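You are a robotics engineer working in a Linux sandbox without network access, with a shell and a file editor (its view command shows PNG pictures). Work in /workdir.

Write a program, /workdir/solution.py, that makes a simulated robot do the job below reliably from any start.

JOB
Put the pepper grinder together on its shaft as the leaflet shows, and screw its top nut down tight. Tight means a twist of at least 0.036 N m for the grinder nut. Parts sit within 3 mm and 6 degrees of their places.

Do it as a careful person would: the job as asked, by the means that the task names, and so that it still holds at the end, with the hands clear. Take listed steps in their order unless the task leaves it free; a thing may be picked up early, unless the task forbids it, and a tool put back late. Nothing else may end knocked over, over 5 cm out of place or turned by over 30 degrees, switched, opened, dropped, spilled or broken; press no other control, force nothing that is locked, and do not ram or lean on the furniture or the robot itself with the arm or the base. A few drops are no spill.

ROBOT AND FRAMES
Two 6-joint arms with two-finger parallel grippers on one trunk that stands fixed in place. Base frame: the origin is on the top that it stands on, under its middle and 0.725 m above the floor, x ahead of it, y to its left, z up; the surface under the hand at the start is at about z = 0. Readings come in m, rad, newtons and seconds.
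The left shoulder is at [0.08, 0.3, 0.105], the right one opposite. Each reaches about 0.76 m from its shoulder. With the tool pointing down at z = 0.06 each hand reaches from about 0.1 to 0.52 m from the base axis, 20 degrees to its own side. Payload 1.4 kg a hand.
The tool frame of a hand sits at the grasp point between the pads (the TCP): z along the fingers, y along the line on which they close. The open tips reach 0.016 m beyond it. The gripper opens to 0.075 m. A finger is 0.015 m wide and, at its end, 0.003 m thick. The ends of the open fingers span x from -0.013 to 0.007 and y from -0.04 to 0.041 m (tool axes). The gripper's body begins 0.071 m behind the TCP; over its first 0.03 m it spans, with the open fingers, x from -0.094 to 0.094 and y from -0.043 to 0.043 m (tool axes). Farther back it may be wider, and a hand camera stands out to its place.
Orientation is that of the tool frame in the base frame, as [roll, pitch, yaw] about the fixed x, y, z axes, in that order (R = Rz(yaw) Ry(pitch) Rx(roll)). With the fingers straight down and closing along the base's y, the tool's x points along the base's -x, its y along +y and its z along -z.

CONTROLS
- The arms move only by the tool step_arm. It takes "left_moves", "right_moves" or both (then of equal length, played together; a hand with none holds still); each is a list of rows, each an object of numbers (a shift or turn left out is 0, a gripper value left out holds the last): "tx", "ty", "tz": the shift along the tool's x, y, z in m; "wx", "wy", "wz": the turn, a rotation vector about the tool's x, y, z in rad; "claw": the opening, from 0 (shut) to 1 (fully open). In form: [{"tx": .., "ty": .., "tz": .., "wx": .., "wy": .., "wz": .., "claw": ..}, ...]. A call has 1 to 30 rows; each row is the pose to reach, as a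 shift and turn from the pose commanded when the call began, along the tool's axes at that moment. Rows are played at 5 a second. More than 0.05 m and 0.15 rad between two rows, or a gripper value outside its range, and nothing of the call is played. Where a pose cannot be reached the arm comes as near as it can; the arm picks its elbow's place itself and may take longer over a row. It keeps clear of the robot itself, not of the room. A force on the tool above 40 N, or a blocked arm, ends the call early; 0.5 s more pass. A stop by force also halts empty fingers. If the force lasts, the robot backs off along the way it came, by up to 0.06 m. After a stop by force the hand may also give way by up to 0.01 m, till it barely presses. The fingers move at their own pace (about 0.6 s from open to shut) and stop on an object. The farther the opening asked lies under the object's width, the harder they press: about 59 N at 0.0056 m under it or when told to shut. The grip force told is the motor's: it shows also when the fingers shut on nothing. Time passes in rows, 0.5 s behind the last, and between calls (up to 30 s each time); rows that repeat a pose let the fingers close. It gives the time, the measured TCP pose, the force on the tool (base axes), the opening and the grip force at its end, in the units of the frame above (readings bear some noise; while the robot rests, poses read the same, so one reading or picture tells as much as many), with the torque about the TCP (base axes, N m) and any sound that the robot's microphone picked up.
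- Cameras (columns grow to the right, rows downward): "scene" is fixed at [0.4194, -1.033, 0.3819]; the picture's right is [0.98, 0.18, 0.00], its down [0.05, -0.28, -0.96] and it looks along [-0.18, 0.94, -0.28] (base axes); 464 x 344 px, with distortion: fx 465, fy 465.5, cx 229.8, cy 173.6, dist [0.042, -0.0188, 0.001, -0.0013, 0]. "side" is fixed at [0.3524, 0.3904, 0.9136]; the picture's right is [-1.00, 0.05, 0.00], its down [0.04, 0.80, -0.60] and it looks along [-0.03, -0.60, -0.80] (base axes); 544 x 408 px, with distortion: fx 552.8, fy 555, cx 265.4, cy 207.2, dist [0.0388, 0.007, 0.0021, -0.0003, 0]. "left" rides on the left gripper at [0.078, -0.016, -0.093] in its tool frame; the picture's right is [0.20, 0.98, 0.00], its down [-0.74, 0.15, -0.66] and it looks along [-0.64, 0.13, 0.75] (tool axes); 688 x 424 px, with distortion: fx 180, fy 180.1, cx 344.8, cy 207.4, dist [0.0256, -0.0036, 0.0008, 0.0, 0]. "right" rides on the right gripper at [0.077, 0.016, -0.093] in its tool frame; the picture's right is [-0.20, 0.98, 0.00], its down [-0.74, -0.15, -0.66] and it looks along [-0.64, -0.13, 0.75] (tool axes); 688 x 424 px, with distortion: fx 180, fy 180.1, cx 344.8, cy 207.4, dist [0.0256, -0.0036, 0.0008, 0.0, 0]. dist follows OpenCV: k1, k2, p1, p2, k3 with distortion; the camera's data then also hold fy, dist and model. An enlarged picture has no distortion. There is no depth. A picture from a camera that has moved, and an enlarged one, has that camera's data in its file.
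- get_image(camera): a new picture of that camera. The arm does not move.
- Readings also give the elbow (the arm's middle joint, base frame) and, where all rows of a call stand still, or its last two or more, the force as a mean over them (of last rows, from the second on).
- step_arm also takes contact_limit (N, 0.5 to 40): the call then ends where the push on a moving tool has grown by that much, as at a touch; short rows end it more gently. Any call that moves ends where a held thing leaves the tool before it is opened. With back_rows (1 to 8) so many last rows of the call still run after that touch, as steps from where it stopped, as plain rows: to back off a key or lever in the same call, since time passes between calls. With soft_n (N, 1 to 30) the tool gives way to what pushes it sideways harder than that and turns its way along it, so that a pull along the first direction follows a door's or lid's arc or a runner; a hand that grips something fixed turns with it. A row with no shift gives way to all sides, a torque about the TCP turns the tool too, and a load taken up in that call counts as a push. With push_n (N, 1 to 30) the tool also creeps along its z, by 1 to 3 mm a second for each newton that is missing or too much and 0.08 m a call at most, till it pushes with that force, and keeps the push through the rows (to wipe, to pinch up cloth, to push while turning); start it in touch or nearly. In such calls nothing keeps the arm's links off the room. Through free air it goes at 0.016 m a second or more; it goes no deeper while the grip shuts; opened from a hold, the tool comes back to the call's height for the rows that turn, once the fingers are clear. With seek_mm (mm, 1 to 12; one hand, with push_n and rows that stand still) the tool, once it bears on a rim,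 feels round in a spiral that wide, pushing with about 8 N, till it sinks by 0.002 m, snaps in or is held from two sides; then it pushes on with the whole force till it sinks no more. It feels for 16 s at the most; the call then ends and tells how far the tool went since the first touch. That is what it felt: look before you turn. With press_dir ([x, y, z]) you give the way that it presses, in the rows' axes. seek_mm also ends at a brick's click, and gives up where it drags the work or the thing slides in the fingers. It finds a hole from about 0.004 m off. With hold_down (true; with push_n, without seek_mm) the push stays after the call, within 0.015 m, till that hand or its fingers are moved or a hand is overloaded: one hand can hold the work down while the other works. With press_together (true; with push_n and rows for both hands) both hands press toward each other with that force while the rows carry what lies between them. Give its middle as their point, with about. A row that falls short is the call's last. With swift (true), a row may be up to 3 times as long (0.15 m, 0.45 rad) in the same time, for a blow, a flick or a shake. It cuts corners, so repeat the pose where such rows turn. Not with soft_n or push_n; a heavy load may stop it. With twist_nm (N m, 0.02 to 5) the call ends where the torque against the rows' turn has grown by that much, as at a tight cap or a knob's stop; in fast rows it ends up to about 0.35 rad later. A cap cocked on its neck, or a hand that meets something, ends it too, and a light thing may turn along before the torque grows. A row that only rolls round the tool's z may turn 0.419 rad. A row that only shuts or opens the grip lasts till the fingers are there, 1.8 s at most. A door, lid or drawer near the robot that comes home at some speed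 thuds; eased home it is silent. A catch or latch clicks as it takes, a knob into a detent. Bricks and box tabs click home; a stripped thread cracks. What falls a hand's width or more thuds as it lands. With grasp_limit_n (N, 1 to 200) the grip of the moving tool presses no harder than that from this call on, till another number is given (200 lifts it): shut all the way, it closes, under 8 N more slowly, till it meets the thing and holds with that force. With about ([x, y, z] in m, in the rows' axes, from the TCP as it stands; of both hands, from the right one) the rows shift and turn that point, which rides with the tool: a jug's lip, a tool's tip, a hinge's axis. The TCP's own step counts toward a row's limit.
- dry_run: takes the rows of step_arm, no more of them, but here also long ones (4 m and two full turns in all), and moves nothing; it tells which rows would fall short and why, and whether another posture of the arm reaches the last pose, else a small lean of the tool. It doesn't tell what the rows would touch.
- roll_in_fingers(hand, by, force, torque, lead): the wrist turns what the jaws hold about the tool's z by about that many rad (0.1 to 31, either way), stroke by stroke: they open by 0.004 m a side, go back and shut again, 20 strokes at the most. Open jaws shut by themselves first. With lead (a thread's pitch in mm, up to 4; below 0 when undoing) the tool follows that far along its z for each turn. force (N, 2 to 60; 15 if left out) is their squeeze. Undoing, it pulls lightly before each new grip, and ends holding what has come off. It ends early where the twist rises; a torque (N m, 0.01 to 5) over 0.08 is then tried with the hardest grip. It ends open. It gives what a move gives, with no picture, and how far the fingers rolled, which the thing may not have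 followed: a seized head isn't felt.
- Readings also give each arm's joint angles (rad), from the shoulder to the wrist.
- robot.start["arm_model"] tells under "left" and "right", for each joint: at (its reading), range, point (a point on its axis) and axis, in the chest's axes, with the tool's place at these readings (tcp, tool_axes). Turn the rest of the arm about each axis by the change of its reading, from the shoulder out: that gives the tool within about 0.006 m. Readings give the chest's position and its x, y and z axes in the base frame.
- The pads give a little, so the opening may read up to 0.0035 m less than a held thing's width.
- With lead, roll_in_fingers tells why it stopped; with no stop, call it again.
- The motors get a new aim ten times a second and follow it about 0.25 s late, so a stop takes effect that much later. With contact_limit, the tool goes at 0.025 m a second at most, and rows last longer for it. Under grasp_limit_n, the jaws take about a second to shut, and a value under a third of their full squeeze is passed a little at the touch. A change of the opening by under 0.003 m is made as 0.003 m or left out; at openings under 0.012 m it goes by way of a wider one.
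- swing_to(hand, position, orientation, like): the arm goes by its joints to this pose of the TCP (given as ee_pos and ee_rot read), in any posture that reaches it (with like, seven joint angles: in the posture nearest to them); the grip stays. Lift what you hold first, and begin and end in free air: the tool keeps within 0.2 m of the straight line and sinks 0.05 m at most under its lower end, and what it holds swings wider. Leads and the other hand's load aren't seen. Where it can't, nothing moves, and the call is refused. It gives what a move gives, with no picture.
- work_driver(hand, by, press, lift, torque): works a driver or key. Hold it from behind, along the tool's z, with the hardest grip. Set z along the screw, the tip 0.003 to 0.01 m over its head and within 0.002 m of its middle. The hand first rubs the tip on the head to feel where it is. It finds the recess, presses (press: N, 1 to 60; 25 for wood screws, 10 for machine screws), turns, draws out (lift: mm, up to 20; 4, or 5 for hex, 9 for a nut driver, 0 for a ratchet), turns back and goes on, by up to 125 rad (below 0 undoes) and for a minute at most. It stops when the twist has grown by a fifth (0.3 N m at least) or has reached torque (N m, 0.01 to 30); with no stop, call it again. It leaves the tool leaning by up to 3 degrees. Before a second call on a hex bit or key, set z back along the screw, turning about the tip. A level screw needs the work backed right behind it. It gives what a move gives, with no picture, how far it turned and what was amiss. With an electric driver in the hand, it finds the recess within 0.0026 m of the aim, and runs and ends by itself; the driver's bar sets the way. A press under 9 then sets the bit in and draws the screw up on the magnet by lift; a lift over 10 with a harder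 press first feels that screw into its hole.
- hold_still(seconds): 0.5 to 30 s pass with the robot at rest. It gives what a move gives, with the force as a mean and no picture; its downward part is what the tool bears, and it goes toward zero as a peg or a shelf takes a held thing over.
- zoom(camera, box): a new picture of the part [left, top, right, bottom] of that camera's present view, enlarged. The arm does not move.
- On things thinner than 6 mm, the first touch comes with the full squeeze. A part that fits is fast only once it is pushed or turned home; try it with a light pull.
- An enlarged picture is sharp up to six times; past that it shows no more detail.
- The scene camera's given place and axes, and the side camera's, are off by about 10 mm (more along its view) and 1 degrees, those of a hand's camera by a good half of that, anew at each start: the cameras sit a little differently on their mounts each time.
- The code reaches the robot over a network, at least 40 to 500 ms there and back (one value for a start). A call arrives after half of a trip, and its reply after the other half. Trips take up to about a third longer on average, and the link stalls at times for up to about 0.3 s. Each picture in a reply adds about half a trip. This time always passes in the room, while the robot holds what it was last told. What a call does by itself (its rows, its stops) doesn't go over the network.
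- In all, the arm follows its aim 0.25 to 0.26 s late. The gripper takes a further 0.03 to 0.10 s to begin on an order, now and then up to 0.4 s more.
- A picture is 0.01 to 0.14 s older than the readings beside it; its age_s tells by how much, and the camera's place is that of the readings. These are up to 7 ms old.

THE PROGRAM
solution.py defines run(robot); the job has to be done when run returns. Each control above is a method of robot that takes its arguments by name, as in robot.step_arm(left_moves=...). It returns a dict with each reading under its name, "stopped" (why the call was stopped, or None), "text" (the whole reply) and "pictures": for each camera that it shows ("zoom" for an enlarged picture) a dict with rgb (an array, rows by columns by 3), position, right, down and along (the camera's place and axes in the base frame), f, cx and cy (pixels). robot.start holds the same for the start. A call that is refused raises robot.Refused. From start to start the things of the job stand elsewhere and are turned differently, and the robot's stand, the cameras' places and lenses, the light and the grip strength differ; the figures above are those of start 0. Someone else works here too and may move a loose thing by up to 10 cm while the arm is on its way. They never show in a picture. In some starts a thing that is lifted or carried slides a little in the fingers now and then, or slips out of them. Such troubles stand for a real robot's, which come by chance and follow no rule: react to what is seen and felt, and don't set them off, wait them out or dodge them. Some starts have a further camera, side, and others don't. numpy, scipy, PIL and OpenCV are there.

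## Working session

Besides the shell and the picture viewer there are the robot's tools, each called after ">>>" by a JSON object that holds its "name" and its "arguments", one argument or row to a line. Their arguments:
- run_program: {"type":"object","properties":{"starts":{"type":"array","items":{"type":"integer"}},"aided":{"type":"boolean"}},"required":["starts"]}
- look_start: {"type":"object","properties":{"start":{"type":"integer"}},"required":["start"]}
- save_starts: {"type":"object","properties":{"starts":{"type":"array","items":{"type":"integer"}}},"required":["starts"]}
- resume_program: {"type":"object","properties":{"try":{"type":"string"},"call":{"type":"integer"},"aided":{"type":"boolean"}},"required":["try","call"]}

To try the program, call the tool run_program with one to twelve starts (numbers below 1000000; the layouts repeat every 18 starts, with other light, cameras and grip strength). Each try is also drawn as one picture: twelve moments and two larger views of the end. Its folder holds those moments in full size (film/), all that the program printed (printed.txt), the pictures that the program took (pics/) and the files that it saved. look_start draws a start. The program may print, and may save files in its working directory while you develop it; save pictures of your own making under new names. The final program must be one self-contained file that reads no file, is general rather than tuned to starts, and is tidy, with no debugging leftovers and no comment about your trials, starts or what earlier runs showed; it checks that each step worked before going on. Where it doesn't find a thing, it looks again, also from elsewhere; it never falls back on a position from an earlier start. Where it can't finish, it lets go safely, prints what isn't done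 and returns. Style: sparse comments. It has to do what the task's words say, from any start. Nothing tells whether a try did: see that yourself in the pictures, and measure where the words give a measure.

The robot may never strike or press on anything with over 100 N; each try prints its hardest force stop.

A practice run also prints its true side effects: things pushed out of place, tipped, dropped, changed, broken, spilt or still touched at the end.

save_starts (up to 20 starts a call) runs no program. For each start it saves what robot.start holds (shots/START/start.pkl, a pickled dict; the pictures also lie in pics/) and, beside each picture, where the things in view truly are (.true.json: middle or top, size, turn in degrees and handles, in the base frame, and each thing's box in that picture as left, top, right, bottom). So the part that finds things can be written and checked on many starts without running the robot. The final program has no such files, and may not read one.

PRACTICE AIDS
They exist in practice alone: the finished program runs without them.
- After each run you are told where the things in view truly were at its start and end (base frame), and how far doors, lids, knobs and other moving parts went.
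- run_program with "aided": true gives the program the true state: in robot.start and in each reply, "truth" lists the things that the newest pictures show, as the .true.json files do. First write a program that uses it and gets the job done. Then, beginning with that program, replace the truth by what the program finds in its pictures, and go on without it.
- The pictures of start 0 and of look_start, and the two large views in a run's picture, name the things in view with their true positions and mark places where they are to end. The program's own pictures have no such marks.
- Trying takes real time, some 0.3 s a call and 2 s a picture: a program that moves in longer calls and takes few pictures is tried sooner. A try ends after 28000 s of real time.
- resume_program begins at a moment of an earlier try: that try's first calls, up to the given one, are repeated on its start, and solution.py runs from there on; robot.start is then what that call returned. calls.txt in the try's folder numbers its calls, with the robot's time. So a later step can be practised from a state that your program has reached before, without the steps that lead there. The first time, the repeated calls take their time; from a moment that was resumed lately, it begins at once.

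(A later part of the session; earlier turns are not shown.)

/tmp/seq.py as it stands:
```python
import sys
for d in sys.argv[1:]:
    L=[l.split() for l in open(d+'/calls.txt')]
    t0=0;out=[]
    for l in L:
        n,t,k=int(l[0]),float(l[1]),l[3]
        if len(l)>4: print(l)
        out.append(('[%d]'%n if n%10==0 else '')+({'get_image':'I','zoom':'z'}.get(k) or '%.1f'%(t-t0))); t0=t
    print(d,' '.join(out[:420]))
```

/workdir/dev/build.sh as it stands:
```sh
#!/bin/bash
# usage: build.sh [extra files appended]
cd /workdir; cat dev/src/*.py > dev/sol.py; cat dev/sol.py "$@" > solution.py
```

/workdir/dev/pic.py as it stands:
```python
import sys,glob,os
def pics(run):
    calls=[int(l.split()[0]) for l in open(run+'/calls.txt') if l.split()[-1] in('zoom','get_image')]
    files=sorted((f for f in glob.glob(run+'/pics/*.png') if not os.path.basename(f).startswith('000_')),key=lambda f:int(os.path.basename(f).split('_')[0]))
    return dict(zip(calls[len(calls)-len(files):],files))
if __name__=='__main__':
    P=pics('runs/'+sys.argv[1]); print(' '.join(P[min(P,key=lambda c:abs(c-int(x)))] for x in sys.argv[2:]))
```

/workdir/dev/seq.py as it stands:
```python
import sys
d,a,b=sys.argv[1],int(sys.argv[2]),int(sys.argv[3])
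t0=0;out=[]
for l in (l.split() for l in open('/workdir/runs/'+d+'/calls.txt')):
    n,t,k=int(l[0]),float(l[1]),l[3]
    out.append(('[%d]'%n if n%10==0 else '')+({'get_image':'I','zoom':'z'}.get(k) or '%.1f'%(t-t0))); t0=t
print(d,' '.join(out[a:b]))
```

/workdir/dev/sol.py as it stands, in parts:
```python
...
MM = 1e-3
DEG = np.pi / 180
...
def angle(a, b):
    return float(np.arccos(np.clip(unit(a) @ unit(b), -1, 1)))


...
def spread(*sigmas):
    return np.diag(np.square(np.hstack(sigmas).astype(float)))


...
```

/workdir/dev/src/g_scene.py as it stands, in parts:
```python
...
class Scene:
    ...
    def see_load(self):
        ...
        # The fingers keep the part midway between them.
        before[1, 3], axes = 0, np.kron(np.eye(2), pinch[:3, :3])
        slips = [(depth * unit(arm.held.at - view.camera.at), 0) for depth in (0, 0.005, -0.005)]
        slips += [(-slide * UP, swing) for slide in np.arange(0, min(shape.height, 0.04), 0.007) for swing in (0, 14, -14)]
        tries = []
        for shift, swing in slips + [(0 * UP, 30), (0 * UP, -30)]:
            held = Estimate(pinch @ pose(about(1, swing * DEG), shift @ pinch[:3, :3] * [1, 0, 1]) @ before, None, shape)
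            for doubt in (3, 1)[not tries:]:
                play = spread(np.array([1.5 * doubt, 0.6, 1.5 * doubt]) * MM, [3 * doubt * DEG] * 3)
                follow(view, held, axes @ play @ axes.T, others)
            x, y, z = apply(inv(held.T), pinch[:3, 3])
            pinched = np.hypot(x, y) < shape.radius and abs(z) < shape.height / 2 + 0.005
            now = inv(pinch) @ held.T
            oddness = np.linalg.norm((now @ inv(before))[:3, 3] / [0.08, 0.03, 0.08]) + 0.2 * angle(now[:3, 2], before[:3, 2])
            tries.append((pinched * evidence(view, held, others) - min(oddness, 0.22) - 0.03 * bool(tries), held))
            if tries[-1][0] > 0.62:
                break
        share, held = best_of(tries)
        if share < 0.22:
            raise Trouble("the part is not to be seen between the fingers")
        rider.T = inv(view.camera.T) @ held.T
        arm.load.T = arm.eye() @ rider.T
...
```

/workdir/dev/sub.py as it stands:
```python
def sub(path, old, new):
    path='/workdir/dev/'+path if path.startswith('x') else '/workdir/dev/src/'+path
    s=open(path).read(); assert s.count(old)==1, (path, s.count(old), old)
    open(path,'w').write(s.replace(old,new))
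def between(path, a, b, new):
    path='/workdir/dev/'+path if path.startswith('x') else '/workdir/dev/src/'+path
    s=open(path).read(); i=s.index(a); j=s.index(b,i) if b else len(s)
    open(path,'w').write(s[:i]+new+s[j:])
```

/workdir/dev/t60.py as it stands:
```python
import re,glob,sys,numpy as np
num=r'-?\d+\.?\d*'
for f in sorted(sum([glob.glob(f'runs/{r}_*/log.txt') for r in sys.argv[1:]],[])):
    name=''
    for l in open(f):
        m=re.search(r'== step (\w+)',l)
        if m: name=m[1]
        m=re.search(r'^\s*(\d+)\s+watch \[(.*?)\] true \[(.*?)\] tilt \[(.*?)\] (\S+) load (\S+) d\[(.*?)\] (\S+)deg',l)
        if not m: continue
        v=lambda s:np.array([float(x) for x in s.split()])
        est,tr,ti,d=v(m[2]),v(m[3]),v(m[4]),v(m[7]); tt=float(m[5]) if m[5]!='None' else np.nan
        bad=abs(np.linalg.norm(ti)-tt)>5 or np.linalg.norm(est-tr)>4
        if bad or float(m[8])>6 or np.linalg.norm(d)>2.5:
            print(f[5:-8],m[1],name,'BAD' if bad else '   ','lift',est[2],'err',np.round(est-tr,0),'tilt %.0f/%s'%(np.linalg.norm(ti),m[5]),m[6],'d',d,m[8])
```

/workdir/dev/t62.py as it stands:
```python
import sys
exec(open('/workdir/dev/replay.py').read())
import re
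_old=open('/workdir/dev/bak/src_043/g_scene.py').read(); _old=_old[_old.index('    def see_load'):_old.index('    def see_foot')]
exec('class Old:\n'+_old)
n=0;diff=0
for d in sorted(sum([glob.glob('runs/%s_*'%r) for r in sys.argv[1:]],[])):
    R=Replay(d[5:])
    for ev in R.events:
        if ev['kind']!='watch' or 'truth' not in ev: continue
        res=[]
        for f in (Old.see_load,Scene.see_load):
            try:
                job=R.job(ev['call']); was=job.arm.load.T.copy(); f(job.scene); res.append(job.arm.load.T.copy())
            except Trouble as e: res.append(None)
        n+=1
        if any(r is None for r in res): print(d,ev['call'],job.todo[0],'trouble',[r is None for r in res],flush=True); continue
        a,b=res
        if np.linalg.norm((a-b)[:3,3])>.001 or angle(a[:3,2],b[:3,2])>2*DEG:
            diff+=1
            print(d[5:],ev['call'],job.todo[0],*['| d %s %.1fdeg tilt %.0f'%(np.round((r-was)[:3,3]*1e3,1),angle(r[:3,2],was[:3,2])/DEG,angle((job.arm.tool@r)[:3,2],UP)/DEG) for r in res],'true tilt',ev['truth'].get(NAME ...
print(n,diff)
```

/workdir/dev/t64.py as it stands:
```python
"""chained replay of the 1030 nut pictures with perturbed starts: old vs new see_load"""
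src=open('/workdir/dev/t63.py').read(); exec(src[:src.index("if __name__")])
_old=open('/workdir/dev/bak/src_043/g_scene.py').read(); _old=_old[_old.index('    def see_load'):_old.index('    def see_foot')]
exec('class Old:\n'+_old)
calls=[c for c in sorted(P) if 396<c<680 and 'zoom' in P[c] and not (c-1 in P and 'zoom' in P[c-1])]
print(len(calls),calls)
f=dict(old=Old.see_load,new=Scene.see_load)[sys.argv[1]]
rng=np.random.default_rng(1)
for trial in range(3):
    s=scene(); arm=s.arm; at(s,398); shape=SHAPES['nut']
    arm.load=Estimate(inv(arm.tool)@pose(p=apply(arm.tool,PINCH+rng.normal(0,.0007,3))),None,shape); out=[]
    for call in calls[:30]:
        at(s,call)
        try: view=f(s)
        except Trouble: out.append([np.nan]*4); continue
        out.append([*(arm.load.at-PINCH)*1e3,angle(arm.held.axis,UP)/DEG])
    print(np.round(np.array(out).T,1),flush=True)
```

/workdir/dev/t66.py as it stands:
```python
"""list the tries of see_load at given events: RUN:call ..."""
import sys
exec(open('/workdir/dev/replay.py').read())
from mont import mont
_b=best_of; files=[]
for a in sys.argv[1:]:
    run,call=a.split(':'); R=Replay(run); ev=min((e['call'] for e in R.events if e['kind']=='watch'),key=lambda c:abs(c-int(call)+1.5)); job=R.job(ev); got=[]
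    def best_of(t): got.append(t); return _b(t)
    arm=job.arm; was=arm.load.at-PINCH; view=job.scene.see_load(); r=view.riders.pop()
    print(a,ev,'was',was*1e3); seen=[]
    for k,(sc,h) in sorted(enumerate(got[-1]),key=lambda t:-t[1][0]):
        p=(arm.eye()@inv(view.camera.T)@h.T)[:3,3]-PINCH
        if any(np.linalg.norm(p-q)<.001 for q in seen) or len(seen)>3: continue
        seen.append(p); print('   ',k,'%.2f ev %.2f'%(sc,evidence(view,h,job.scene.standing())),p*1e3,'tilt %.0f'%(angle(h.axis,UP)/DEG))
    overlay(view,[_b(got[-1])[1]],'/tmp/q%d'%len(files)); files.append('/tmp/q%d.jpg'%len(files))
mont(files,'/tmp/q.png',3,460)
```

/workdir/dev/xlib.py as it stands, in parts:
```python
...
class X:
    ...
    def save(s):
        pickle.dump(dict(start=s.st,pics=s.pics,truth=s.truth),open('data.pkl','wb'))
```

```bash
cd /workdir; cat > /tmp/e2.py <<'EOF'
exec(open('/workdir/dev/sub.py').read())
sub('g_scene.py','''                play = spread(np.array([1.5 * doubt, 0.6, 1.5 * doubt]) * MM, [3 * doubt * DEG] * 3)
''','''                play = spread(1.5 * MM * np.array([doubt, 0.4, doubt]), 3 * DEG * np.array([0.7, doubt, 0.7]))
''')
sub('g_scene.py','[0.08, 0.03, 0.08]','[0.08, 0.02, 0.08]')
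EOF
python /tmp/e2.py; (python dev/t64.py new > /tmp/n.txt &) ; python dev/t66.py 028_start107:99 028_start107:103 028_start107:108 028_start107:113 030_start217:307 030_start227:96 036_start1008:95; sleep 130; tail -n +2 /tmp/n.txt | head -8
```

```text
028_start107:99 97 was [-0.69  0.46 -2.17]
    0 0.45 ev 0.47 [-0.74  0.44 -2.1 ] tilt 1
    6 0.41 ev 0.47 [-1.26  0.05 -0.69] tilt 4
    4 0.17 ev 0.34 [ 2.91  1.57 -3.18] tilt 15
    8 0.07 ev 0.19 [ 0.91 -0.13  0.07] tilt 15
028_start107:103 101 was [ 6.2   2.95 -9.12]
    3 0.33 ev 0.49 [ 5.42  2.67 -8.24] tilt 0
    2 0.30 ev 0.46 [-0.52  0.4  -1.52] tilt 0
    0 0.28 ev 0.33 [ 5.8   1.02 -8.69] tilt 0
    6 0.18 ev 0.32 [ 2.06  1.27 -3.83] tilt 3
028_start107:108 106 was [ 5.71  2.78 -8.62]
    9 0.32 ev 0.48 [-0.67  0.44 -2.21] tilt 5
    3 0.28 ev 0.41 [ 1.37  1.08 -3.73] tilt 1
    0 0.24 ev 0.29 [ 6.33  1.21 -9.34] tilt 1
    4 0.05 ev 0.19 [ 5.73  0.18 -5.95] tilt 13
028_start107:113 111 was [-0.21  0.51 -1.97]
    0 0.50 ev 0.53 [-0.25  0.53 -1.97] tilt 1
    4 0.20 ev 0.35 [ 3.18  1.38 -3.93] tilt 9
    7 0.11 ev 0.36 [ 0.25  2.31 10.92] tilt 10
    12 0.09 ev 0.23 [-1.89  0.26 -0.64] tilt 22
030_start217:307 305 was [-0.16 -0.08 -2.51]
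    0 0.53 ev 0.54 [-0.24 -0.1  -2.44] tilt 0
    7 0.18 ev 0.30 [ 1.04 -0.36  0.32] tilt 14
    5 0.12 ev 0.25 [-0.14  0.5  -6.06] tilt 13
    11 0.08 ev 0.23 [-2.71 -0.56 -2.8 ] tilt 18
030_start227:96 94 was [-0.82 -0.12 -2.05]
    0 0.52 ev 0.53 [-0.68 -0.18 -2.23] tilt 0
    10 0.46 ev 0.60 [ 3.05  0.22 -3.12] tilt 15
    4 0.42 ev 0.61 [ 4.8   1.15 -6.18] tilt 15
    8 0.20 ev 0.27 [-0.33 -0.15 -3.2 ] tilt 6
036_start1008:95 93 was [-1.73  0.17 -1.93]
    0 0.41 ev 0.43 [-1.67  0.21 -1.96] tilt 1
    7 0.24 ev 0.32 [-2.9   0.05  0.15] tilt 8
    9 0.20 ev 0.33 [-6.   -0.72  3.5 ] tilt 4
    11 0.06 ev 0.16 [-0.6  -0.75 -1.83] tilt 6
[[-0.   1.7  1.6  1.7  1.5  1.8  1.9  1.9  1.9  1.6  1.4  0.2  1.5  1.3  1.5  1.6  1.5  0.8  0.2  0.2  1.7  1.7  1.4  1.7  1.6  1.5  1.9  0.2  0.2  1.8]
 [-0.2  0.4  0.3  0.4  0.2  0.2 -0.1  0.3 -0.1  0.2  0.1 -0.4 -0.2 -0.3  0.2  0.2 -0.2 -0.4 -0.3 -0.3  0.2  0.3  0.1  0.2  0.2  0.1  0.2 -0.3 -0.3  0.3]
 [-0.1 -1.4 -1.3 -1.4 -1.2 -1.5 -1.7 -1.6 -1.6 -1.3 -1.4  0.5 -1.1 -0.8 -1.2 -1.3 -1.1 -0.2  0.5  0.5 -1.3 -1.4 -1.1 -1.4 -1.4 -1.5 -1.6  0.2  0.5 -1.5]
 [ 1.1  2.6  1.5  1.4  2.5  2.9  4.1  2.8  4.   2.2  4.   4.2  2.   4.2  2.6  2.2  2.1  4.   2.   3.1  2.   2.2  3.9  2.4  4.2  4.1  2.5  4.   2.2  2.2]]
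[[-0.1  1.6  1.6  1.7  1.5  1.8  1.9  1.9  1.9  1.6  1.5  0.3  1.6  1.3  1.5  1.6  1.5  0.6  1.5  0.3  1.5  1.7  0.4  1.8  1.8  1.7  1.6  0.4  0.2  0.1]
 [-0.2  0.4  0.3  0.4  0.1  0.2 -0.1  0.3 -0.1  0.2 -0.2 -0.4 -0.2 -0.3  0.2  0.2 -0.2 -0.4 -0.2 -0.3 -0.1  0.3 -0.2  0.2  0.3  0.2  0.2 -0.3 -0.3 -0.3]
 [-0.  -1.4 -1.3 -1.4 -1.2 -1.5 -1.5 -1.6 -1.6 -1.3 -1.   0.3 -1.1 -0.8 -1.2 -1.3 -1.1 -0.  -1.1  0.4 -1.2 -1.4  0.3 -1.4 -1.6 -1.6 -1.4  0.2  0.4  0.5]
 [ 1.1  2.7  1.5  1.4  2.6  2.8  3.9  2.8  4.1  2.1  2.   4.2  2.   4.2  2.6  2.2  2.1  4.   1.8  3.   2.   2.2  2.7  2.4  3.1  3.8  3.3  3.   2.   2.2]]
```

```bash
cd /workdir; python dev/t60.py 026 028 029 030 031 033 036 | awk '$NF>7' | cut -c1-130
```

```text
030_start217 307 cone BAD lift 132.0 err [  1.  -6. -11.] tilt 18/0 0.63/27 d [ 9.9 -5.5  6.4] 17.7
030_start217 328 cone     lift 128.4 err [-1. -1.  0.] tilt 14/15 0.58/27 d [-3.8 -0.2 -3. ] 14.4
030_start227 96 cone BAD lift 122.9 err [-8. -1. -0.] tilt 15/0 0.62/27 d [ 5.7  1.3 -4.2] 14.7
030_start227 103 cone     lift 127.9 err [-3. -1.  2.] tilt 14/15 0.61/27 d [-5.7 -1.4  4.2] 14.4
030_start227 1136 guide     lift 56.5 err [ 2. -1.  2.] tilt 16/16 0.64/27 d [ 0.5 -0.1 -1.1] 18.5
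036_start1008 95 cone BAD lift 133.7 err [  3.  -1. -11.] tilt 17/1 0.53/27 d [ 7.8 -3.2 10.2] 17.6
036_start1008 111 cone     lift 127.6 err [-1. -1.  1.] tilt 13/13 0.46/27 d [-1.2  0.3 -4.3] 13.1
```

```bash
cd /workdir; cat > /tmp/e3.py <<'EOF'
exec(open('/workdir/dev/sub.py').read())
sub('g_scene.py','+ 0.2 * angle(now[:3, 2], before[:3, 2])','+ 0.4 * angle(now[:3, 2], before[:3, 2])')
EOF
python /tmp/e3.py; python dev/t66.py 030_start227:1136 030_start227:96 030_start227:103 030_start217:328 036_start1008:111; (python dev/t62.py 030 036 026 031 > /tmp/a.txt 2>&1 &) ; (python dev/t62.py 028 033 029 > /tmp/b.txt 2>&1 &) ; sleep 500; cat /tmp/a.txt /tmp/b.txt
```

```text
030_start227:1136 1134 was [ 3.78 -0.03  4.14]
    4 0.48 ev 0.65 [ 4.39 -0.2   2.66] tilt 17
    0 0.11 ev 0.15 [ 5.35 -0.39  3.68] tilt 0
    6 0.11 ev 0.21 [4.41 0.27 5.16] tilt 4
    2 0.06 ev 0.14 [ 6.08 -0.41  2.03] tilt 0
030_start227:96 94 was [-0.82 -0.12 -2.05]
    0 0.52 ev 0.53 [-0.68 -0.18 -2.23] tilt 0
    10 0.41 ev 0.60 [ 3.05  0.22 -3.12] tilt 15
    4 0.36 ev 0.61 [ 4.8   1.15 -6.18] tilt 15
    8 0.18 ev 0.27 [-0.33 -0.15 -3.2 ] tilt 6
030_start227:103 101 was [ 4.86  1.21 -6.29]
    8 0.39 ev 0.61 [-0.67 -0.15 -2.21] tilt 14
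    5 0.24 ev 0.42 [ 2.37  1.14 -6.24] tilt 10
    0 0.24 ev 0.30 [ 4.75  1.2  -6.23] tilt 0
    1 0.22 ev 0.30 [ 3.18  0.43 -3.48] tilt 1
030_start217:328 326 was [3.59 0.09 0.54]
    5 0.39 ev 0.58 [-0.19 -0.11 -2.47] tilt 15
    8 0.35 ev 0.56 [ 2.73  1.04 -6.38] tilt 12
    3 0.28 ev 0.46 [ 2.42  0.91 -5.42] tilt 8
    0 0.26 ev 0.33 [ 1.88  0.52 -3.43] tilt 2
036_start1008:111 109 was [-0.42 -0.15  2.1 ]
    8 0.28 ev 0.46 [-1.59  0.19 -2.19] tilt 13
    11 0.27 ev 0.43 [-0.74 -0.35 -2.59] tilt 10
    0 0.24 ev 0.32 [-3.06  0.    0.27] tilt 5
    3 0.23 ev 0.35 [-2.08  0.14 -1.28] tilt 7
Traceback (most recent call last):
  File "/workdir/dev/t62.py", line 14, in <module>
    job=R.job(ev['call']); was=job.arm.load.T.copy(); f(job.scene); res.append(job.arm.load.T.copy())
                                                      ~^^^^^^^^^^^
  File "<string>", line 5, in see_load
  File "<string>", line 16, in zoom
  File "<string>", line 15, in nxt
ValueError: min() iterable argument is empty
028_start107 106 cone | d [-5.9 -2.3  6.7] 0.4deg tilt 1 | d [-6.4 -2.3  6.4] 3.8deg tilt 5 true tilt 5
029_start211 612 nut | d [ 0.1  0.  -0.1] 0.3deg tilt 1 | d [ 0.9 -0.2 -1. ] 0.9deg tilt 1 true tilt 1
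```

```bash
cd /workdir; (python dev/t62.py 030 036 031 > /tmp/a.txt 2>&1 &) ; python dev/seq.py 043_start1026 0 100; python dev/seq.py 043_start1026 380 425; cat dev/strip.py
```

```text
043_start1026 4.0 1.2 2.2 I 2.9 I 2.4 I 4.4 [10]I 4.6 I 4.7 1.2 I 5.6 I z 2.1 [20]I z 3.3 I z 4.2 1.6 I z 5.9 [30]3.6 I z 3.7 1.6 I z 15.5 1.3 I [40]z 3.0 I z 5.7 4.8 1.4 I z 1.5 [50]3.0 I z 7.0 I z 1.3 3.0 I z [60]12.3 I z 3.5 1.2 I z 9.3 1.0 1.4 [70]I z 3.9 1.4 I z 6.1 1.9 1.2 1.4 [80]I z 2.5 z 1.2 1.0 1.0 1.0 1.4 1.4 [90]z 1.5 1.6 1.8 I z z 1.5 1.0 1.0 [100]1.0
043_start1026 z z 2.3 z z 3.5 2.3 1.0 1.8 [390]1.8 1.2 I 2.5 I 2.1 I z 1.2 3.0 [400]I z I z z 4.7 3.0 1.4 I z [410]2.2 z 1.3 1.0 1.4 1.4 z 4.2 3.4 1.6 [420]I z z 4.3 1.0 1.0
import sys; sys.path.insert(0,'/workdir/dev')
from pic import pics
from PIL import Image,ImageDraw
run,a,b=sys.argv[1],int(sys.argv[2]),int(sys.argv[3]); w=int(sys.argv[5]) if len(sys.argv)>5 else 140
P=pics('/workdir/runs/'+run); C=[c for c in sorted(P) if a<=c<=b and 'zoom' in P[c] and not (c-1 in P and 'zoom' in P[c-1])]
h=int(w*.62); cols=1400//w; M=Image.new('RGB',(cols*w,h*((len(C)+cols-1)//cols)))
for k,c in enumerate(C):
    i=Image.open(P[c]).convert('RGB').rotate(180).resize((w,h),Image.LANCZOS); ImageDraw.Draw(i).text((2,2),str(c),fill=(255,0,255)); M.paste(i,(k%cols*w,k//cols*h))
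M.save(sys.argv[4])
```

```bash
cd /workdir; python - <<'EOF'
import sys; sys.path.insert(0,'/workdir/dev')
from pic import pics
from PIL import Image,ImageDraw
P=pics('/workdir/runs/043_start1026'); C=[c for c in sorted(P) if 362<=c<=404 and 'zoom' in P[c]]
w=280;h=int(w*.62); cols=5; M=Image.new('RGB',(cols*w,h*((len(C)+cols-1)//cols)))
for k,c in enumerate(C):
    i=Image.open(P[c]).convert('RGB').rotate(180).resize((w,h),Image.LANCZOS); ImageDraw.Draw(i).text((2,2),str(c),fill=(255,0,255)); M.paste(i,(k%cols*w,k//cols*h))
M.save('/tmp/s.png')
EOF
```

```text
(no output)
```

View /tmp/s.png

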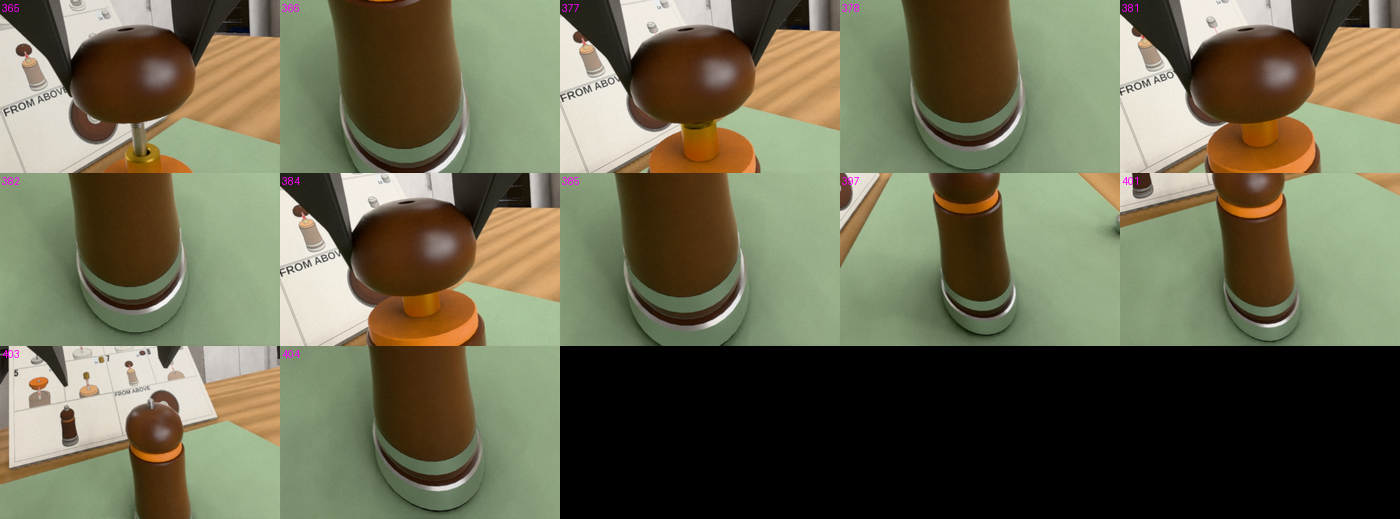

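```bash
cd /workdir; for i in $(seq 56); do pgrep -f dev/t62.py >/dev/null || break; sleep 10; done; cat /tmp/a.txt /tmp/b.txt; pgrep -fa t62
```

```text
030_start217 313 cone | d [-2.8  1.  -1.6] 1.5deg tilt 2 | d [-2.9  5.9 -1.6] 1.5deg tilt 2 true tilt 18
036_start1008 101 cone | d [-4.1  2.4 -3. ] 2.3deg tilt 2 | d [-3.6  2.7 -3.9] 2.3deg tilt 2 true tilt 17
453 2
028_start107 106 cone | d [-5.9 -2.3  6.7] 0.4deg tilt 1 | d [-6.4 -2.3  6.4] 3.8deg tilt 5 true tilt 5
029_start211 612 nut | d [ 0.1  0.  -0.1] 0.3deg tilt 1 | d [ 0.9 -0.2 -1. ] 0.9deg tilt 1 true tilt 1
033_start246 159 cone | d [-0.1 -0.1  0.6] 2.6deg tilt 3 | d [-0.4 -0.2  0.7] 0.6deg tilt 1 true tilt 1
628 3
```

```bash
cd /workdir; bash dev/build.sh; python dev/lint.py; cp solution.py dev/bak/solution_044.py; cp -r dev/src dev/bak/src_044; diff dev/bak/solution_043.py solution.py
```

```text
undefined []
unused []
unread attrs []
unknown attrs ['Refused', 'as_matrix', 'as_rotvec', 'choice', 'default_rng', 'dijkstra', 'equations', 'from_euler', 'from_matrix', 'from_rotvec', 'get_image', 'neighbors', 'simplices', 'start', 'step_arm', 'uniform']
lines 2175 long []
1340a1341,1342
>         # The fingers keep the part midway between them.
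>         before[1, 3], axes = 0, np.kron(np.eye(2), pinch[:3, :3])
1345c1347
<             held = Estimate(shifted(pinch @ pose(about(1, swing * DEG)) @ before, shift), None, shape)
---
>             held = Estimate(pinch @ pose(about(1, swing * DEG), shift @ pinch[:3, :3] * [1, 0, 1]) @ before, None, shape)
1347c1349,1350
<                 follow(view, held, doubt ** 2 * spread([1.5 * MM] * 3, [3 * DEG] * 3), others)
---
>                 play = spread(1.5 * MM * np.array([doubt, 0.4, doubt]), 3 * DEG * np.array([0.7, doubt, 0.7]))
>                 follow(view, held, axes @ play @ axes.T, others)
1351c1354
<             oddness = np.linalg.norm((now @ inv(before))[:3, 3] / [0.08, 0.03, 0.08]) + 0.2 * angle(now[:3, 2], before[:3, 2])
---
>             oddness = np.linalg.norm((now @ inv(before))[:3, 3] / [0.08, 0.02, 0.08]) + 0.4 * angle(now[:3, 2], before[:3, 2])
```

>>> {"name": "run_program", "arguments": {
  "starts": [1035,1036,1037,1038,1039,1040,1041,1042,1043]
}}

```text
start 1035: the program ran to its end; ended at 978 s after 709 calls; force stops 0; side effects: none; picture: runs/045_start1035/film.png
truly, at the start (base frame, m): grinding cone middle [0.359, -0.432, 0.01], turned -29.0 degrees; grinding ring middle [0.506, -0.304, 0.021], turned 121.0 degrees; grinder barrel middle [0.314, -0.107, 0.05], turned 83.0 degrees; shaft guide middle [0.508, -0.42, 0.02], turned 13.0 degrees; drive collar middle [0.405, -0.008, 0.008], turned 136.0 degrees; grinder head middle [0.477, -0.19, 0.028], turned -57.0 degrees; grinder nut middle [0.385, -0.51, 0.009], turned 133.0 degrees; utility room door lever middle [0.487, 0.479, 0.296], turned to -0.0 degrees (shut 0.0, open 40.0); grinder leaflet middle [0.597, -0.039, 0.133], turned -45.0 degrees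; grinder board middle [0.396, -0.24, 0.006], turned -45.0 degrees; grinder foot middle [0.403, -0.233, 0.08], turned -45.0 degrees
truly, at the end (base frame, m): grinding cone middle [0.41, -0.231, 0.036], turned -80.0 degrees; grinding ring middle [0.41, -0.232, 0.035], turned 115.0 degrees; grinder barrel middle [0.409, -0.231, 0.063], turned 87.0 degrees; shaft guide middle [0.41, -0.231, 0.1], turned 37.0 degrees; drive collar middle [0.41, -0.231, 0.116], turned 160.0 degrees; grinder head middle [0.41, -0.231, 0.123], turned -28.0 degrees; grinder nut middle [0.41, -0.231, 0.147], turned 80.0 degrees; utility room door lever middle [0.487, 0.479, 0.296], turned to -0.0 degrees (shut 0.0, open 40.0); grinder leaflet middle [0.597, -0.039, 0.133], turned -45.0 degrees
truly, parts that move: utility room door lever turns from 0 (shut) to 40 (open) degrees: -0 at the start, -0 to -0 on the way, -0 at the end
Setback: the ring is not where it was
The grinder is put together and its nut is tight.

start 1036: the program ran to its end; ended at 924 s after 576 calls; force stops 0; side effects: none; picture: runs/045_start1036/film.png
truly, at the start (base frame, m): grinding cone middle [0.336, -0.298, 0.022], turned 163.0 degrees; grinding ring middle [0.473, -0.2, 0.021], turned -115.0 degrees; grinder barrel middle [0.332, -0.182, 0.05], turned -10.0 degrees; shaft guide middle [0.429, -0.374, 0.02], turned 138.0 degrees; drive collar middle [0.349, -0.017, 0.02], turned 139.0 degrees; grinder head middle [0.585, -0.228, 0.028], turned 150.0 degrees; grinder nut middle [0.165, -0.175, 0.021], turned 65.0 degrees; grinder foot middle [0.403, -0.233, 0.08], turned -45.0 degrees; grinder board middle [0.396, -0.24, 0.006], turned -45.0 degrees; grinder leaflet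 middle [0.589, -0.029, 0.133], turned -45.0 degrees
truly, at the end (base frame, m): grinding cone middle [0.404, -0.233, 0.036], turned -113.0 degrees; grinding ring middle [0.404, -0.233, 0.035], turned -12.0 degrees; grinder barrel middle [0.403, -0.232, 0.063], turned 33.0 degrees; shaft guide middle [0.403, -0.232, 0.1], turned -177.0 degrees; drive collar middle [0.403, -0.232, 0.116], turned -175.0 degrees; grinder head middle [0.403, -0.232, 0.123], turned -165.0 degrees; grinder nut middle [0.404, -0.232, 0.147], turned 105.0 degrees; grinder leaflet middle [0.589, -0.029, 0.133], turned -45.0 degrees; grinder board middle [0.396, -0.24, 0.006], turned -45.0 degrees; grinder foot middle [0.404, -0.232, 0.08], turned -45.0 degrees
truly, parts that move: utility room door lever turns from 0 (shut) to 40 (open) degrees: -0 at the start, -0 to -0 on the way, -0 at the end
The grinder is put together and its nut is tight.

start 1037: the program ran to its end; ended at 823 s after 592 calls; force stops 0; side effects: none; picture: runs/045_start1037/film.png
truly, at the start (base frame, m): grinding cone middle [0.229, -0.028, 0.022], turned 169.0 degrees; grinding ring middle [0.393, -0.249, 0.021], turned 42.0 degrees; grinder barrel middle [0.431, 0.088, 0.05], turned 115.0 degrees; shaft guide middle [0.263, -0.319, 0.008], turned 142.0 degrees; drive collar middle [0.431, -0.061, 0.02], turned -97.0 degrees; grinder head middle [0.296, 0.026, 0.028], turned -14.0 degrees; grinder nut middle [0.24, 0.031, 0.021], turned -51.0 degrees; grinder foot middle [0.32, -0.05, 0.08], turned -90.0 degrees; grinder board middle [0.31, -0.05, 0.006], turned -90.0 degrees; grinder leaflet middle [0.591, -0.012, 0.133], turned -93.0 degrees
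truly, at the end (base frame, m): grinding cone middle [0.322, -0.041, 0.036], turned 82.0 degrees; grinding ring middle [0.322, -0.04, 0.035], turned 21.0 degrees; grinder barrel middle [0.321, -0.04, 0.063], turned 74.0 degrees; shaft guide middle [0.321, -0.041, 0.1], turned -142.0 degrees; drive collar middle [0.321, -0.041, 0.116], turned -153.0 degrees; grinder head middle [0.321, -0.041, 0.123], turned 60.0 degrees; grinder nut middle [0.321, -0.041, 0.147], turned -83.0 degrees; grinder leaflet middle [0.591, -0.012, 0.133], turned -93.0 degrees; grinder foot middle [0.321, -0.041, 0.08], turned -105.0 degrees; grinder board middle [0.31, -0.05, 0.006], turned -90.0 degrees
The grinder is put together and its nut is tight.

start 1038: the program ran to its end; ended at 960 s after 651 calls; force stops 0; side effects: none; picture: runs/045_start1038/film.png
truly, at the start (base frame, m): grinding cone middle [0.472, -0.352, 0.015], turned -46.0 degrees; grinding ring middle [0.509, -0.249, 0.021], turned -157.0 degrees; grinder barrel middle [0.306, 0.076, 0.05], turned -116.0 degrees; shaft guide middle [0.298, -0.221, 0.02], turned -68.0 degrees; drive collar middle [0.406, -0.204, 0.02], turned -85.0 degrees; grinder head middle [0.437, -0.081, 0.028], turned -168.0 degrees; grinder nut middle [0.232, -0.198, 0.021], turned -46.0 degrees; grinder foot middle [0.368, -0.127, 0.08], turned -45.0 degrees; grinder board middle [0.361, -0.134, 0.006], turned -45.0 degrees; grinder leaflet middle [0.587, 0.033, 0.133], turned -42.0 degrees
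truly, at the end (base frame, m): grinding cone middle [0.371, -0.126, 0.036], turned 6.0 degrees; grinding ring middle [0.372, -0.127, 0.035], turned -177.0 degrees; grinder barrel middle [0.372, -0.126, 0.063], turned 131.0 degrees; shaft guide middle [0.371, -0.126, 0.1], turned -120.0 degrees; drive collar middle [0.37, -0.125, 0.116], turned -172.0 degrees; grinder head middle [0.371, -0.125, 0.123], turned -145.0 degrees; grinder nut middle [0.371, -0.125, 0.147], turned 39.0 degrees; grinder leaflet middle [0.587, 0.033, 0.133], turned -42.0 degrees; utility room door lever middle [0.451, 0.585, 0.296], turned to -0.0 degrees (shut 0.0, open 40.0); grinder foot middle [0.371, -0.125, 0.08], turned -50.0 degrees; grinder board middle [0.361, -0.134, 0.006], turned -45.0 degrees
truly, parts that move: utility room door lever turns from 0 (shut) to 40 (open) degrees: -0 at the start, -0 to -0 on the way, -0 at the end; brown mailer front wall turns from 90 (shut) to 0 (open) degrees: -0 at the start, -0 to -0 on the way, -0 at the end; brown mailer left front ear turns from 90 (shut) to 0 (open) degrees: -0 at the start, -0 to -0 on the way, -0 at the end
Setback: the guide is not where it was
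The grinder is put together and its nut is tight.

start 1039: the program ran to its end; ended at 1320 s after 922 calls; force stops 0; side effects: none; picture: runs/045_start1039/film.png
truly, at the start (base frame, m): grinding cone middle [0.278, -0.021, 0.022], turned 29.0 degrees; grinding ring middle [0.551, 0.035, 0.021], turned -104.0 degrees; grinder barrel middle [0.407, 0.148, 0.05], turned -142.0 degrees; shaft guide middle [0.537, -0.102, 0.015], turned -146.0 degrees; drive collar middle [0.338, 0.07, 0.02], turned 36.0 degrees; grinder head middle [0.633, 0.189, 0.028], turned -112.0 degrees; grinder nut middle [0.411, -0.118, 0.009], turned -132.0 degrees; grinder leaflet middle [0.486, 0.346, 0.133], turned -1.0 degrees; grinder foot middle [0.45, 0.07, 0.08], turned 0.0 degrees; grinder board middle [0.45, 0.06, 0.006], turned 0.0 degrees
truly, at the end (base frame, m): grinding cone middle [0.457, 0.069, 0.036], turned 99.0 degrees; grinding ring middle [0.457, 0.069, 0.035], turned -51.0 degrees; grinder barrel middle [0.458, 0.069, 0.063], turned 179.0 degrees; shaft guide middle [0.457, 0.069, 0.1], turned -133.0 degrees; drive collar middle [0.457, 0.07, 0.116], turned -44.0 degrees; grinder head middle [0.458, 0.07, 0.123], turned -160.0 degrees; grinder nut middle [0.457, 0.07, 0.147], turned -159.0 degrees; grinder leaflet middle [0.486, 0.346, 0.133], turned -1.0 degrees; grinder foot middle [0.457, 0.07, 0.08], turned -5.0 degrees; grinder board middle [0.45, 0.06, 0.006], turned 0.0 degrees
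Setback: the part is not to be seen between the fingers
Setback: the arm was stopped on its way
The grinder is put together and its nut is tight.

start 1040: the program ran to its end; ended at 1148 s after 844 calls; force stops 0; side effects: none; picture: runs/045_start1040/film.png
truly, at the start (base frame, m): grinding cone middle [0.219, -0.019, 0.022], turned 98.0 degrees; grinding ring middle [0.425, 0.183, 0.021], turned -5.0 degrees; grinder barrel middle [0.177, 0.155, 0.05], turned -76.0 degrees; shaft guide middle [0.363, -0.031, 0.02], turned 50.0 degrees; drive collar middle [0.244, 0.226, 0.008], turned 0.0 degrees; grinder head middle [0.268, 0.059, 0.028], turned -17.0 degrees; grinder nut middle [0.598, -0.056, 0.009], turned -101.0 degrees; grinder leaflet middle [0.355, 0.347, 0.133], turned -2.0 degrees; grinder board middle [0.35, 0.06, 0.006], turned 0.0 degrees; grinder foot middle [0.35, 0.07, 0.08], turned 0.0 degrees; utility room door lever middle [-0.094, 0.633, 0.296], turned to -0.0 degrees (shut 0.0, open 40.0)
truly, at the end (base frame, m): grinding cone middle [0.351, 0.078, 0.036], turned 120.0 degrees; grinding ring middle [0.352, 0.077, 0.035], turned 13.0 degrees; grinder barrel middle [0.352, 0.077, 0.064], turned -68.0 degrees; shaft guide middle [0.351, 0.077, 0.1], turned 82.0 degrees; drive collar middle [0.35, 0.078, 0.116], turned 142.0 degrees; grinder head middle [0.351, 0.077, 0.123], turned 17.0 degrees; grinder nut middle [0.351, 0.078, 0.147], turned -128.0 degrees; grinder leaflet middle [0.355, 0.347, 0.133], turned -2.0 degrees; utility room door lever middle [-0.094, 0.633, 0.296], turned to -0.0 degrees (shut 0.0, open 40.0); grinder foot middle [0.351, 0.078, 0.08], turned -12.0 degrees; grinder board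 middle [0.35, 0.06, 0.006], turned 0.0 degrees
truly, parts that move: utility room door lever turns from 0 (shut) to 40 (open) degrees: -0 at the start, -0 to -0 on the way, -0 at the end
The grinder is put together and its nut is tight.

start 1041: the program ran to its end; ended at 880 s after 643 calls; force stops 0; side effects: none; picture: runs/045_start1041/film.png
truly, at the start (base frame, m): grinding cone middle [0.324, -0.344, 0.022], turned -151.0 degrees; grinding ring middle [0.59, -0.21, 0.017], turned -44.0 degrees; grinder barrel middle [0.309, -0.111, 0.05], turned 174.0 degrees; shaft guide middle [0.349, -0.401, 0.02], turned -45.0 degrees; drive collar middle [0.351, 0.01, 0.02], turned -93.0 degrees; grinder head middle [0.527, -0.243, 0.028], turned 133.0 degrees; grinder nut middle [0.215, -0.126, 0.021], turned -175.0 degrees; grinder foot middle [0.368, -0.198, 0.08], turned -45.0 degrees; grinder board middle [0.361, -0.205, 0.006], turned -45.0 degrees; grinder leaflet middle [0.562, -0.004, 0.133], turned -45.0 degrees
truly, at the end (base frame, m): grinding cone middle [0.369, -0.196, 0.036], turned -74.0 degrees; grinding ring middle [0.369, -0.195, 0.035], turned -39.0 degrees; grinder barrel middle [0.37, -0.195, 0.063], turned -159.0 degrees; shaft guide middle [0.37, -0.195, 0.1], turned 7.0 degrees; drive collar middle [0.369, -0.196, 0.116], turned -51.0 degrees; grinder head middle [0.369, -0.196, 0.123], turned 180.0 degrees; grinder nut middle [0.369, -0.196, 0.147], turned 99.0 degrees; grinder leaflet middle [0.562, -0.004, 0.133], turned -45.0 degrees
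truly, parts that move: utility room door lever turns from 0 (shut) to 40 (open) degrees: -0 at the start, -0 to -0 on the way, -0 at the end
The grinder is put together and its nut is tight.

start 1042: the program ran to its end; ended at 956 s after 650 calls; force stops 0; side effects: none; picture: runs/045_start1042/film.png
truly, at the start (base frame, m): grinding cone middle [0.466, -0.366, 0.022], turned -105.0 degrees; grinding ring middle [0.518, -0.33, 0.021], turned 57.0 degrees; grinder barrel middle [0.263, 0.01, 0.026], turned -140.0 degrees; shaft guide middle [0.332, -0.272, 0.02], turned 99.0 degrees; drive collar middle [0.515, -0.26, 0.02], turned 87.0 degrees; grinder head middle [0.59, -0.224, 0.028], turned 59.0 degrees; grinder nut middle [0.276, -0.181, 0.021], turned 5.0 degrees; grinder foot middle [0.438, -0.198, 0.08], turned -45.0 degrees; grinder board middle [0.431, -0.205, 0.006], turned -45.0 degrees; utility room door lever middle [0.522, 0.514, 0.296], turned to -0.0 degrees (shut 0.0, open 40.0); grinder leaflet middle [0.669, -0.058, 0.133], turned -45.0 degrees; box leaflet middle [0.303, 0.31, -0.212], turned -45.0 degrees
truly, at the end (base frame, m): grinding cone middle [0.441, -0.194, 0.036], turned -130.0 degrees; grinding ring middle [0.441, -0.195, 0.035], turned 21.0 degrees; grinder barrel middle [0.441, -0.195, 0.063], turned 154.0 degrees; shaft guide middle [0.442, -0.194, 0.1], turned 141.0 degrees; drive collar middle [0.442, -0.194, 0.116], turned 63.0 degrees; grinder head middle [0.442, -0.194, 0.123], turned 101.0 degrees; grinder nut middle [0.442, -0.194, 0.147], turned 76.0 degrees; utility room door lever middle [0.522, 0.514, 0.296], turned to -0.0 degrees (shut 0.0, open 40.0); box leaflet middle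 [0.303, 0.31, -0.212], turned -45.0 degrees; grinder leaflet middle [0.669, -0.058, 0.133], turned -45.0 degrees
truly, parts that move: utility room door lever turns from 0 (shut) to 40 (open) degrees: -0 at the start, -0 to -0 on the way, -0 at the end
The grinder is put together and its nut is tight.

start 1043: the program ran to its end; ended at 1265 s after 721 calls; force stops 0; side effects: none; picture: runs/045_start1043/film.png
truly, at the start (base frame, m): grinding cone middle [0.3, -0.106, 0.01], turned 139.0 degrees; grinding ring middle [0.27, 0.157, 0.021], turned 17.0 degrees; grinder barrel middle [0.246, 0.051, 0.05], turned 75.0 degrees; shaft guide middle [0.48, -0.08, 0.02], turned -140.0 degrees; drive collar middle [0.292, 0.107, 0.02], turned 18.0 degrees; grinder head middle [0.521, 0.183, 0.028], turned -28.0 degrees; grinder nut middle [0.375, -0.023, 0.021], turned -126.0 degrees; grinder leaflet middle [0.415, 0.353, 0.133], turned -1.0 degrees; grinder foot middle [0.35, 0.07, 0.08], turned 0.0 degrees; grinder board middle [0.35, 0.06, 0.006], turned 0.0 degrees
truly, at the end (base frame, m): grinding cone middle [0.36, 0.073, 0.036], turned 107.0 degrees; grinding ring middle [0.36, 0.074, 0.035], turned 45.0 degrees; grinder barrel middle [0.361, 0.074, 0.063], turned 101.0 degrees; shaft guide middle [0.36, 0.073, 0.1], turned -114.0 degrees; drive collar middle [0.361, 0.073, 0.116], turned -5.0 degrees; grinder head middle [0.361, 0.073, 0.123], turned -113.0 degrees; grinder nut middle [0.36, 0.073, 0.147], turned -169.0 degrees; grinder leaflet middle [0.415, 0.353, 0.133], turned -1.0 degrees; grinder foot middle [0.36, 0.073, 0.08], turned -29.0 degrees; grinder board middle [0.35, 0.06, 0.006], turned 0.0 degrees
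The grinder is put together and its nut is tight.
```

```bash
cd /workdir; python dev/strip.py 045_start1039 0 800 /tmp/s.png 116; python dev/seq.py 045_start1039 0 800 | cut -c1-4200
```

```text
045_start1039 4.2 1.4 2.9 I 3.8 I 2.2 I 2.5 [10]I 2.3 I 2.8 I 4.5 I z 2.2 I [20]z 3.4 I z 1.7 2.9 I z 7.0 I [30]z 1.5 I z 8.2 1.8 I z 2.6 1.6 [40]I z 7.1 1.7 I z 2.9 1.6 I z [50]8.5 1.3 I z 1.3 3.1 I z 10.1 I [60]z 1.3 3.4 I z 6.1 3.4 I z 4.1 [70]1.6 I z 6.3 1.8 1.3 I z 2.6 z [80]1.3 1.1 1.0 1.1 1.4 1.5 z 3.5 2.4 2.0 [90]1.5 2.0 I z 4.1 1.0 1.1 1.1 1.0 1.1 [100]1.4 1.3 2.1 2.6 I 2.4 I 4.0 I z [110]1.5 3.8 I z 4.2 1.9 1.0 1.3 I z [120]2.5 z 1.3 1.6 1.5 z 1.7 1.8 2.5 I [130]z z 1.8 1.2 1.1 1.1 1.0 1.1 z z [140]1.4 1.0 1.1 z z 1.4 1.0 1.1 1.0 1.1 [150]1.0 z z 1.5 z z 1.8 1.1 1.0 1.1 [160]1.0 1.1 1.1 z z 1.4 1.0 1.1 1.1 1.0 [170]1.1 1.7 1.2 1.3 1.2 1.3 1.2 1.3 1.3 1.2 [180]1.3 1.0 1.1 1.0 1.1 1.6 I z z 1.7 [190]1.1 1.5 2.0 1.3 I z 2.9 z 1.5 1.0 [200]1.1 1.0 1.7 1.5 z 1.5 2.1 1.6 I z [210]z 1.8 1.1 1.0 1.0 1.1 1.1 1.0 z z [220]1.4 1.0 1.1 1.1 1.0 1.7 1.3 1.2 1.3 1.2 [230]1.3 1.3 1.2 1.3 1.2 1.1 1.0 1.1 1.1 1.0 [240]z z 1.5 1.1 1.0 1.7 1.0 1.1 1.1 1.0 [250]1.1 1.0 1.1 1.0 1.7 I z z 2.0 3.8 [260]1.3 2.3 I 3.9 I 1.8 2.0 I 1.9 I [270]2.3 I 3.3 1.3 2.8 I z 3.6 z 1.3 [280]1.1 1.0 1.5 1.5 z 1.7 1.9 1.2 I z [290]z 1.7 1.2 1.1 z z 1.4 1.1 1.0 1.1 [300]1.6 1.3 1.2 1.3 1.3 1.2 1.3 1.2 1.3 1.2 [310]1.1 z z 1.4 1.1 1.1 1.0 1.0 1.1 1.7 [320]1.3 1.1 1.0 1.1 1.0 1.1 z z 1.5 1.0 [330]1.1 1.0 1.1 1.0 z z 1.5 1.0 1.1 z [340]z 1.5 1.1 1.0 1.1 1.0 1.1 1.0 2.1 I [350]z z 2.8 2.5 2.1 1.2 I z 2.8 z [360]1.4 1.1 1.0 1.1 1.6 1.5 z 7.1 3.0 1.5 [370]I z 5.9 1.0 1.1 1.1 1.0 1.7 1.3 2.0 [380]1.5 I 4.3 I 2.4 I z 1.6 3.6 I [390]z 5.6 1.3 1.2 I z 2.8 z 1.4 1.1 [400]1.0 1.2 1.7 1.4 z 1.6 2.3 I z z [410]1.7 1.2 1.1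 1.2 1.0 1.3 1.0 z z 1.4 [420]1.1 1.0 1.1 z z 1.4 1.1 1.0 1.1 1.6 [430]1.3 1.2 1.3 1.0 1.1 1.1 1.0 1.1 1.0 z [440]z 1.4 1.0 1.1 1.0 1.1 1.6 1.1 1.0 1.1 [450]1.1 1.0 1.1 1.0 1.1 1.6 I z z 2.9 [460]2.3 1.0 1.3 I z 2.3 z 1.3 1.0 1.1 [470]1.0 1.5 1.4 z 1.4 2.3 1.4 I z z [480]1.7 1.3 1.1 1.0 1.1 1.0 z z 1.5 1.1 [490]1.1 z z 1.6 1.0 1.1 1.0 z z 1.6 [500]1.2 1.0 1.0 1.1 1.0 1.9 1.3 1.2 1.3 1.0 [510]1.1 1.0 1.1 1.0 1.1 1.0 1.5 I z z [520]1.7 1.5 2.2 1.2 I z 3.1 z 1.2 1.1 [530]1.0 1.2 1.6 1.5 z 1.5 2.3 I z z [540]1.8 1.2 1.1 z z 1.6 1.7 1.0 1.1 1.1 [550]1.0 z z 1.5 1.1 1.0 1.7 1.1 1.0 z [560]z 2.8 1.1 z z 2.8 1.0 1.7 1.2 1.1 [570]1.0 1.1 1.0 1.1 1.1 1.0 1.9 I z z [580]5.3 1.7 2.5 1.4 I z 2.3 z 1.5 1.0 [590]1.1 1.0 1.3 1.4 z 4.2 1.7 4.3 1.3 I [600]z 2.0 1.0 1.1 1.0 1.1 1.5 1.1 1.1 3.8 [610]I 2.6 I 4.2 I z 3.1 I z 5.5 [620]2.5 1.5 1.2 I z 2.4 z 1.3 1.0 1.1 [630]1.4 1.5 z 5.1 1.8 2.0 1.2 1.1 1.0 1.5 [640]4.9 I 4.1 I 4.1 I z 1.5 3.9 I [650]z 7.2 4.8 1.8 I z 2.3 z 1.7 1.5 [660]z 4.4 3.2 1.7 1.2 I z 2.0 1.0 1.1 [670]1.1 1.0 1.1 1.0 1.5 1.2 1.1 3.4 I 2.3 [680]I 2.9 I z 1.8 3.2 I z 5.7 4.7 [690]0.8 1.5 1.2 I z 2.3 z 1.4 1.4 1.5 [700]z 1.4 4.6 1.3 1.3 I z z 3.8 1.3 [710]1.0 1.1 1.0 1.1 1.1 z z 1.8 z z [720]3.8 1.1 1.0 1.1 1.1 1.0 1.7 z z 5.8 [730]1.1 1.0 1.5 I z z 3.1 1.1 3.6 I [740]z 2.5 z 1.3 1.1 1.0 1.1 z 2.4 z [750]1.2 1.1 2.3 4.6 1.5 z 4.8 z 1.2 1.1 [760]1.8 4.7 1.0 z 4.9 z 1.3 1.0 1.7 4.6 [770]1.3 z 4.9 z 1.2 1.0 1.7 4.6 1.3 z [780]4.8 z 1.2 1.1 1.8 4.6 1.5 z 4.8 z [790]1.2 1.1 2.3 4.7 1.4 z 4.8 z 1.2 1.1 [800]1.8
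```

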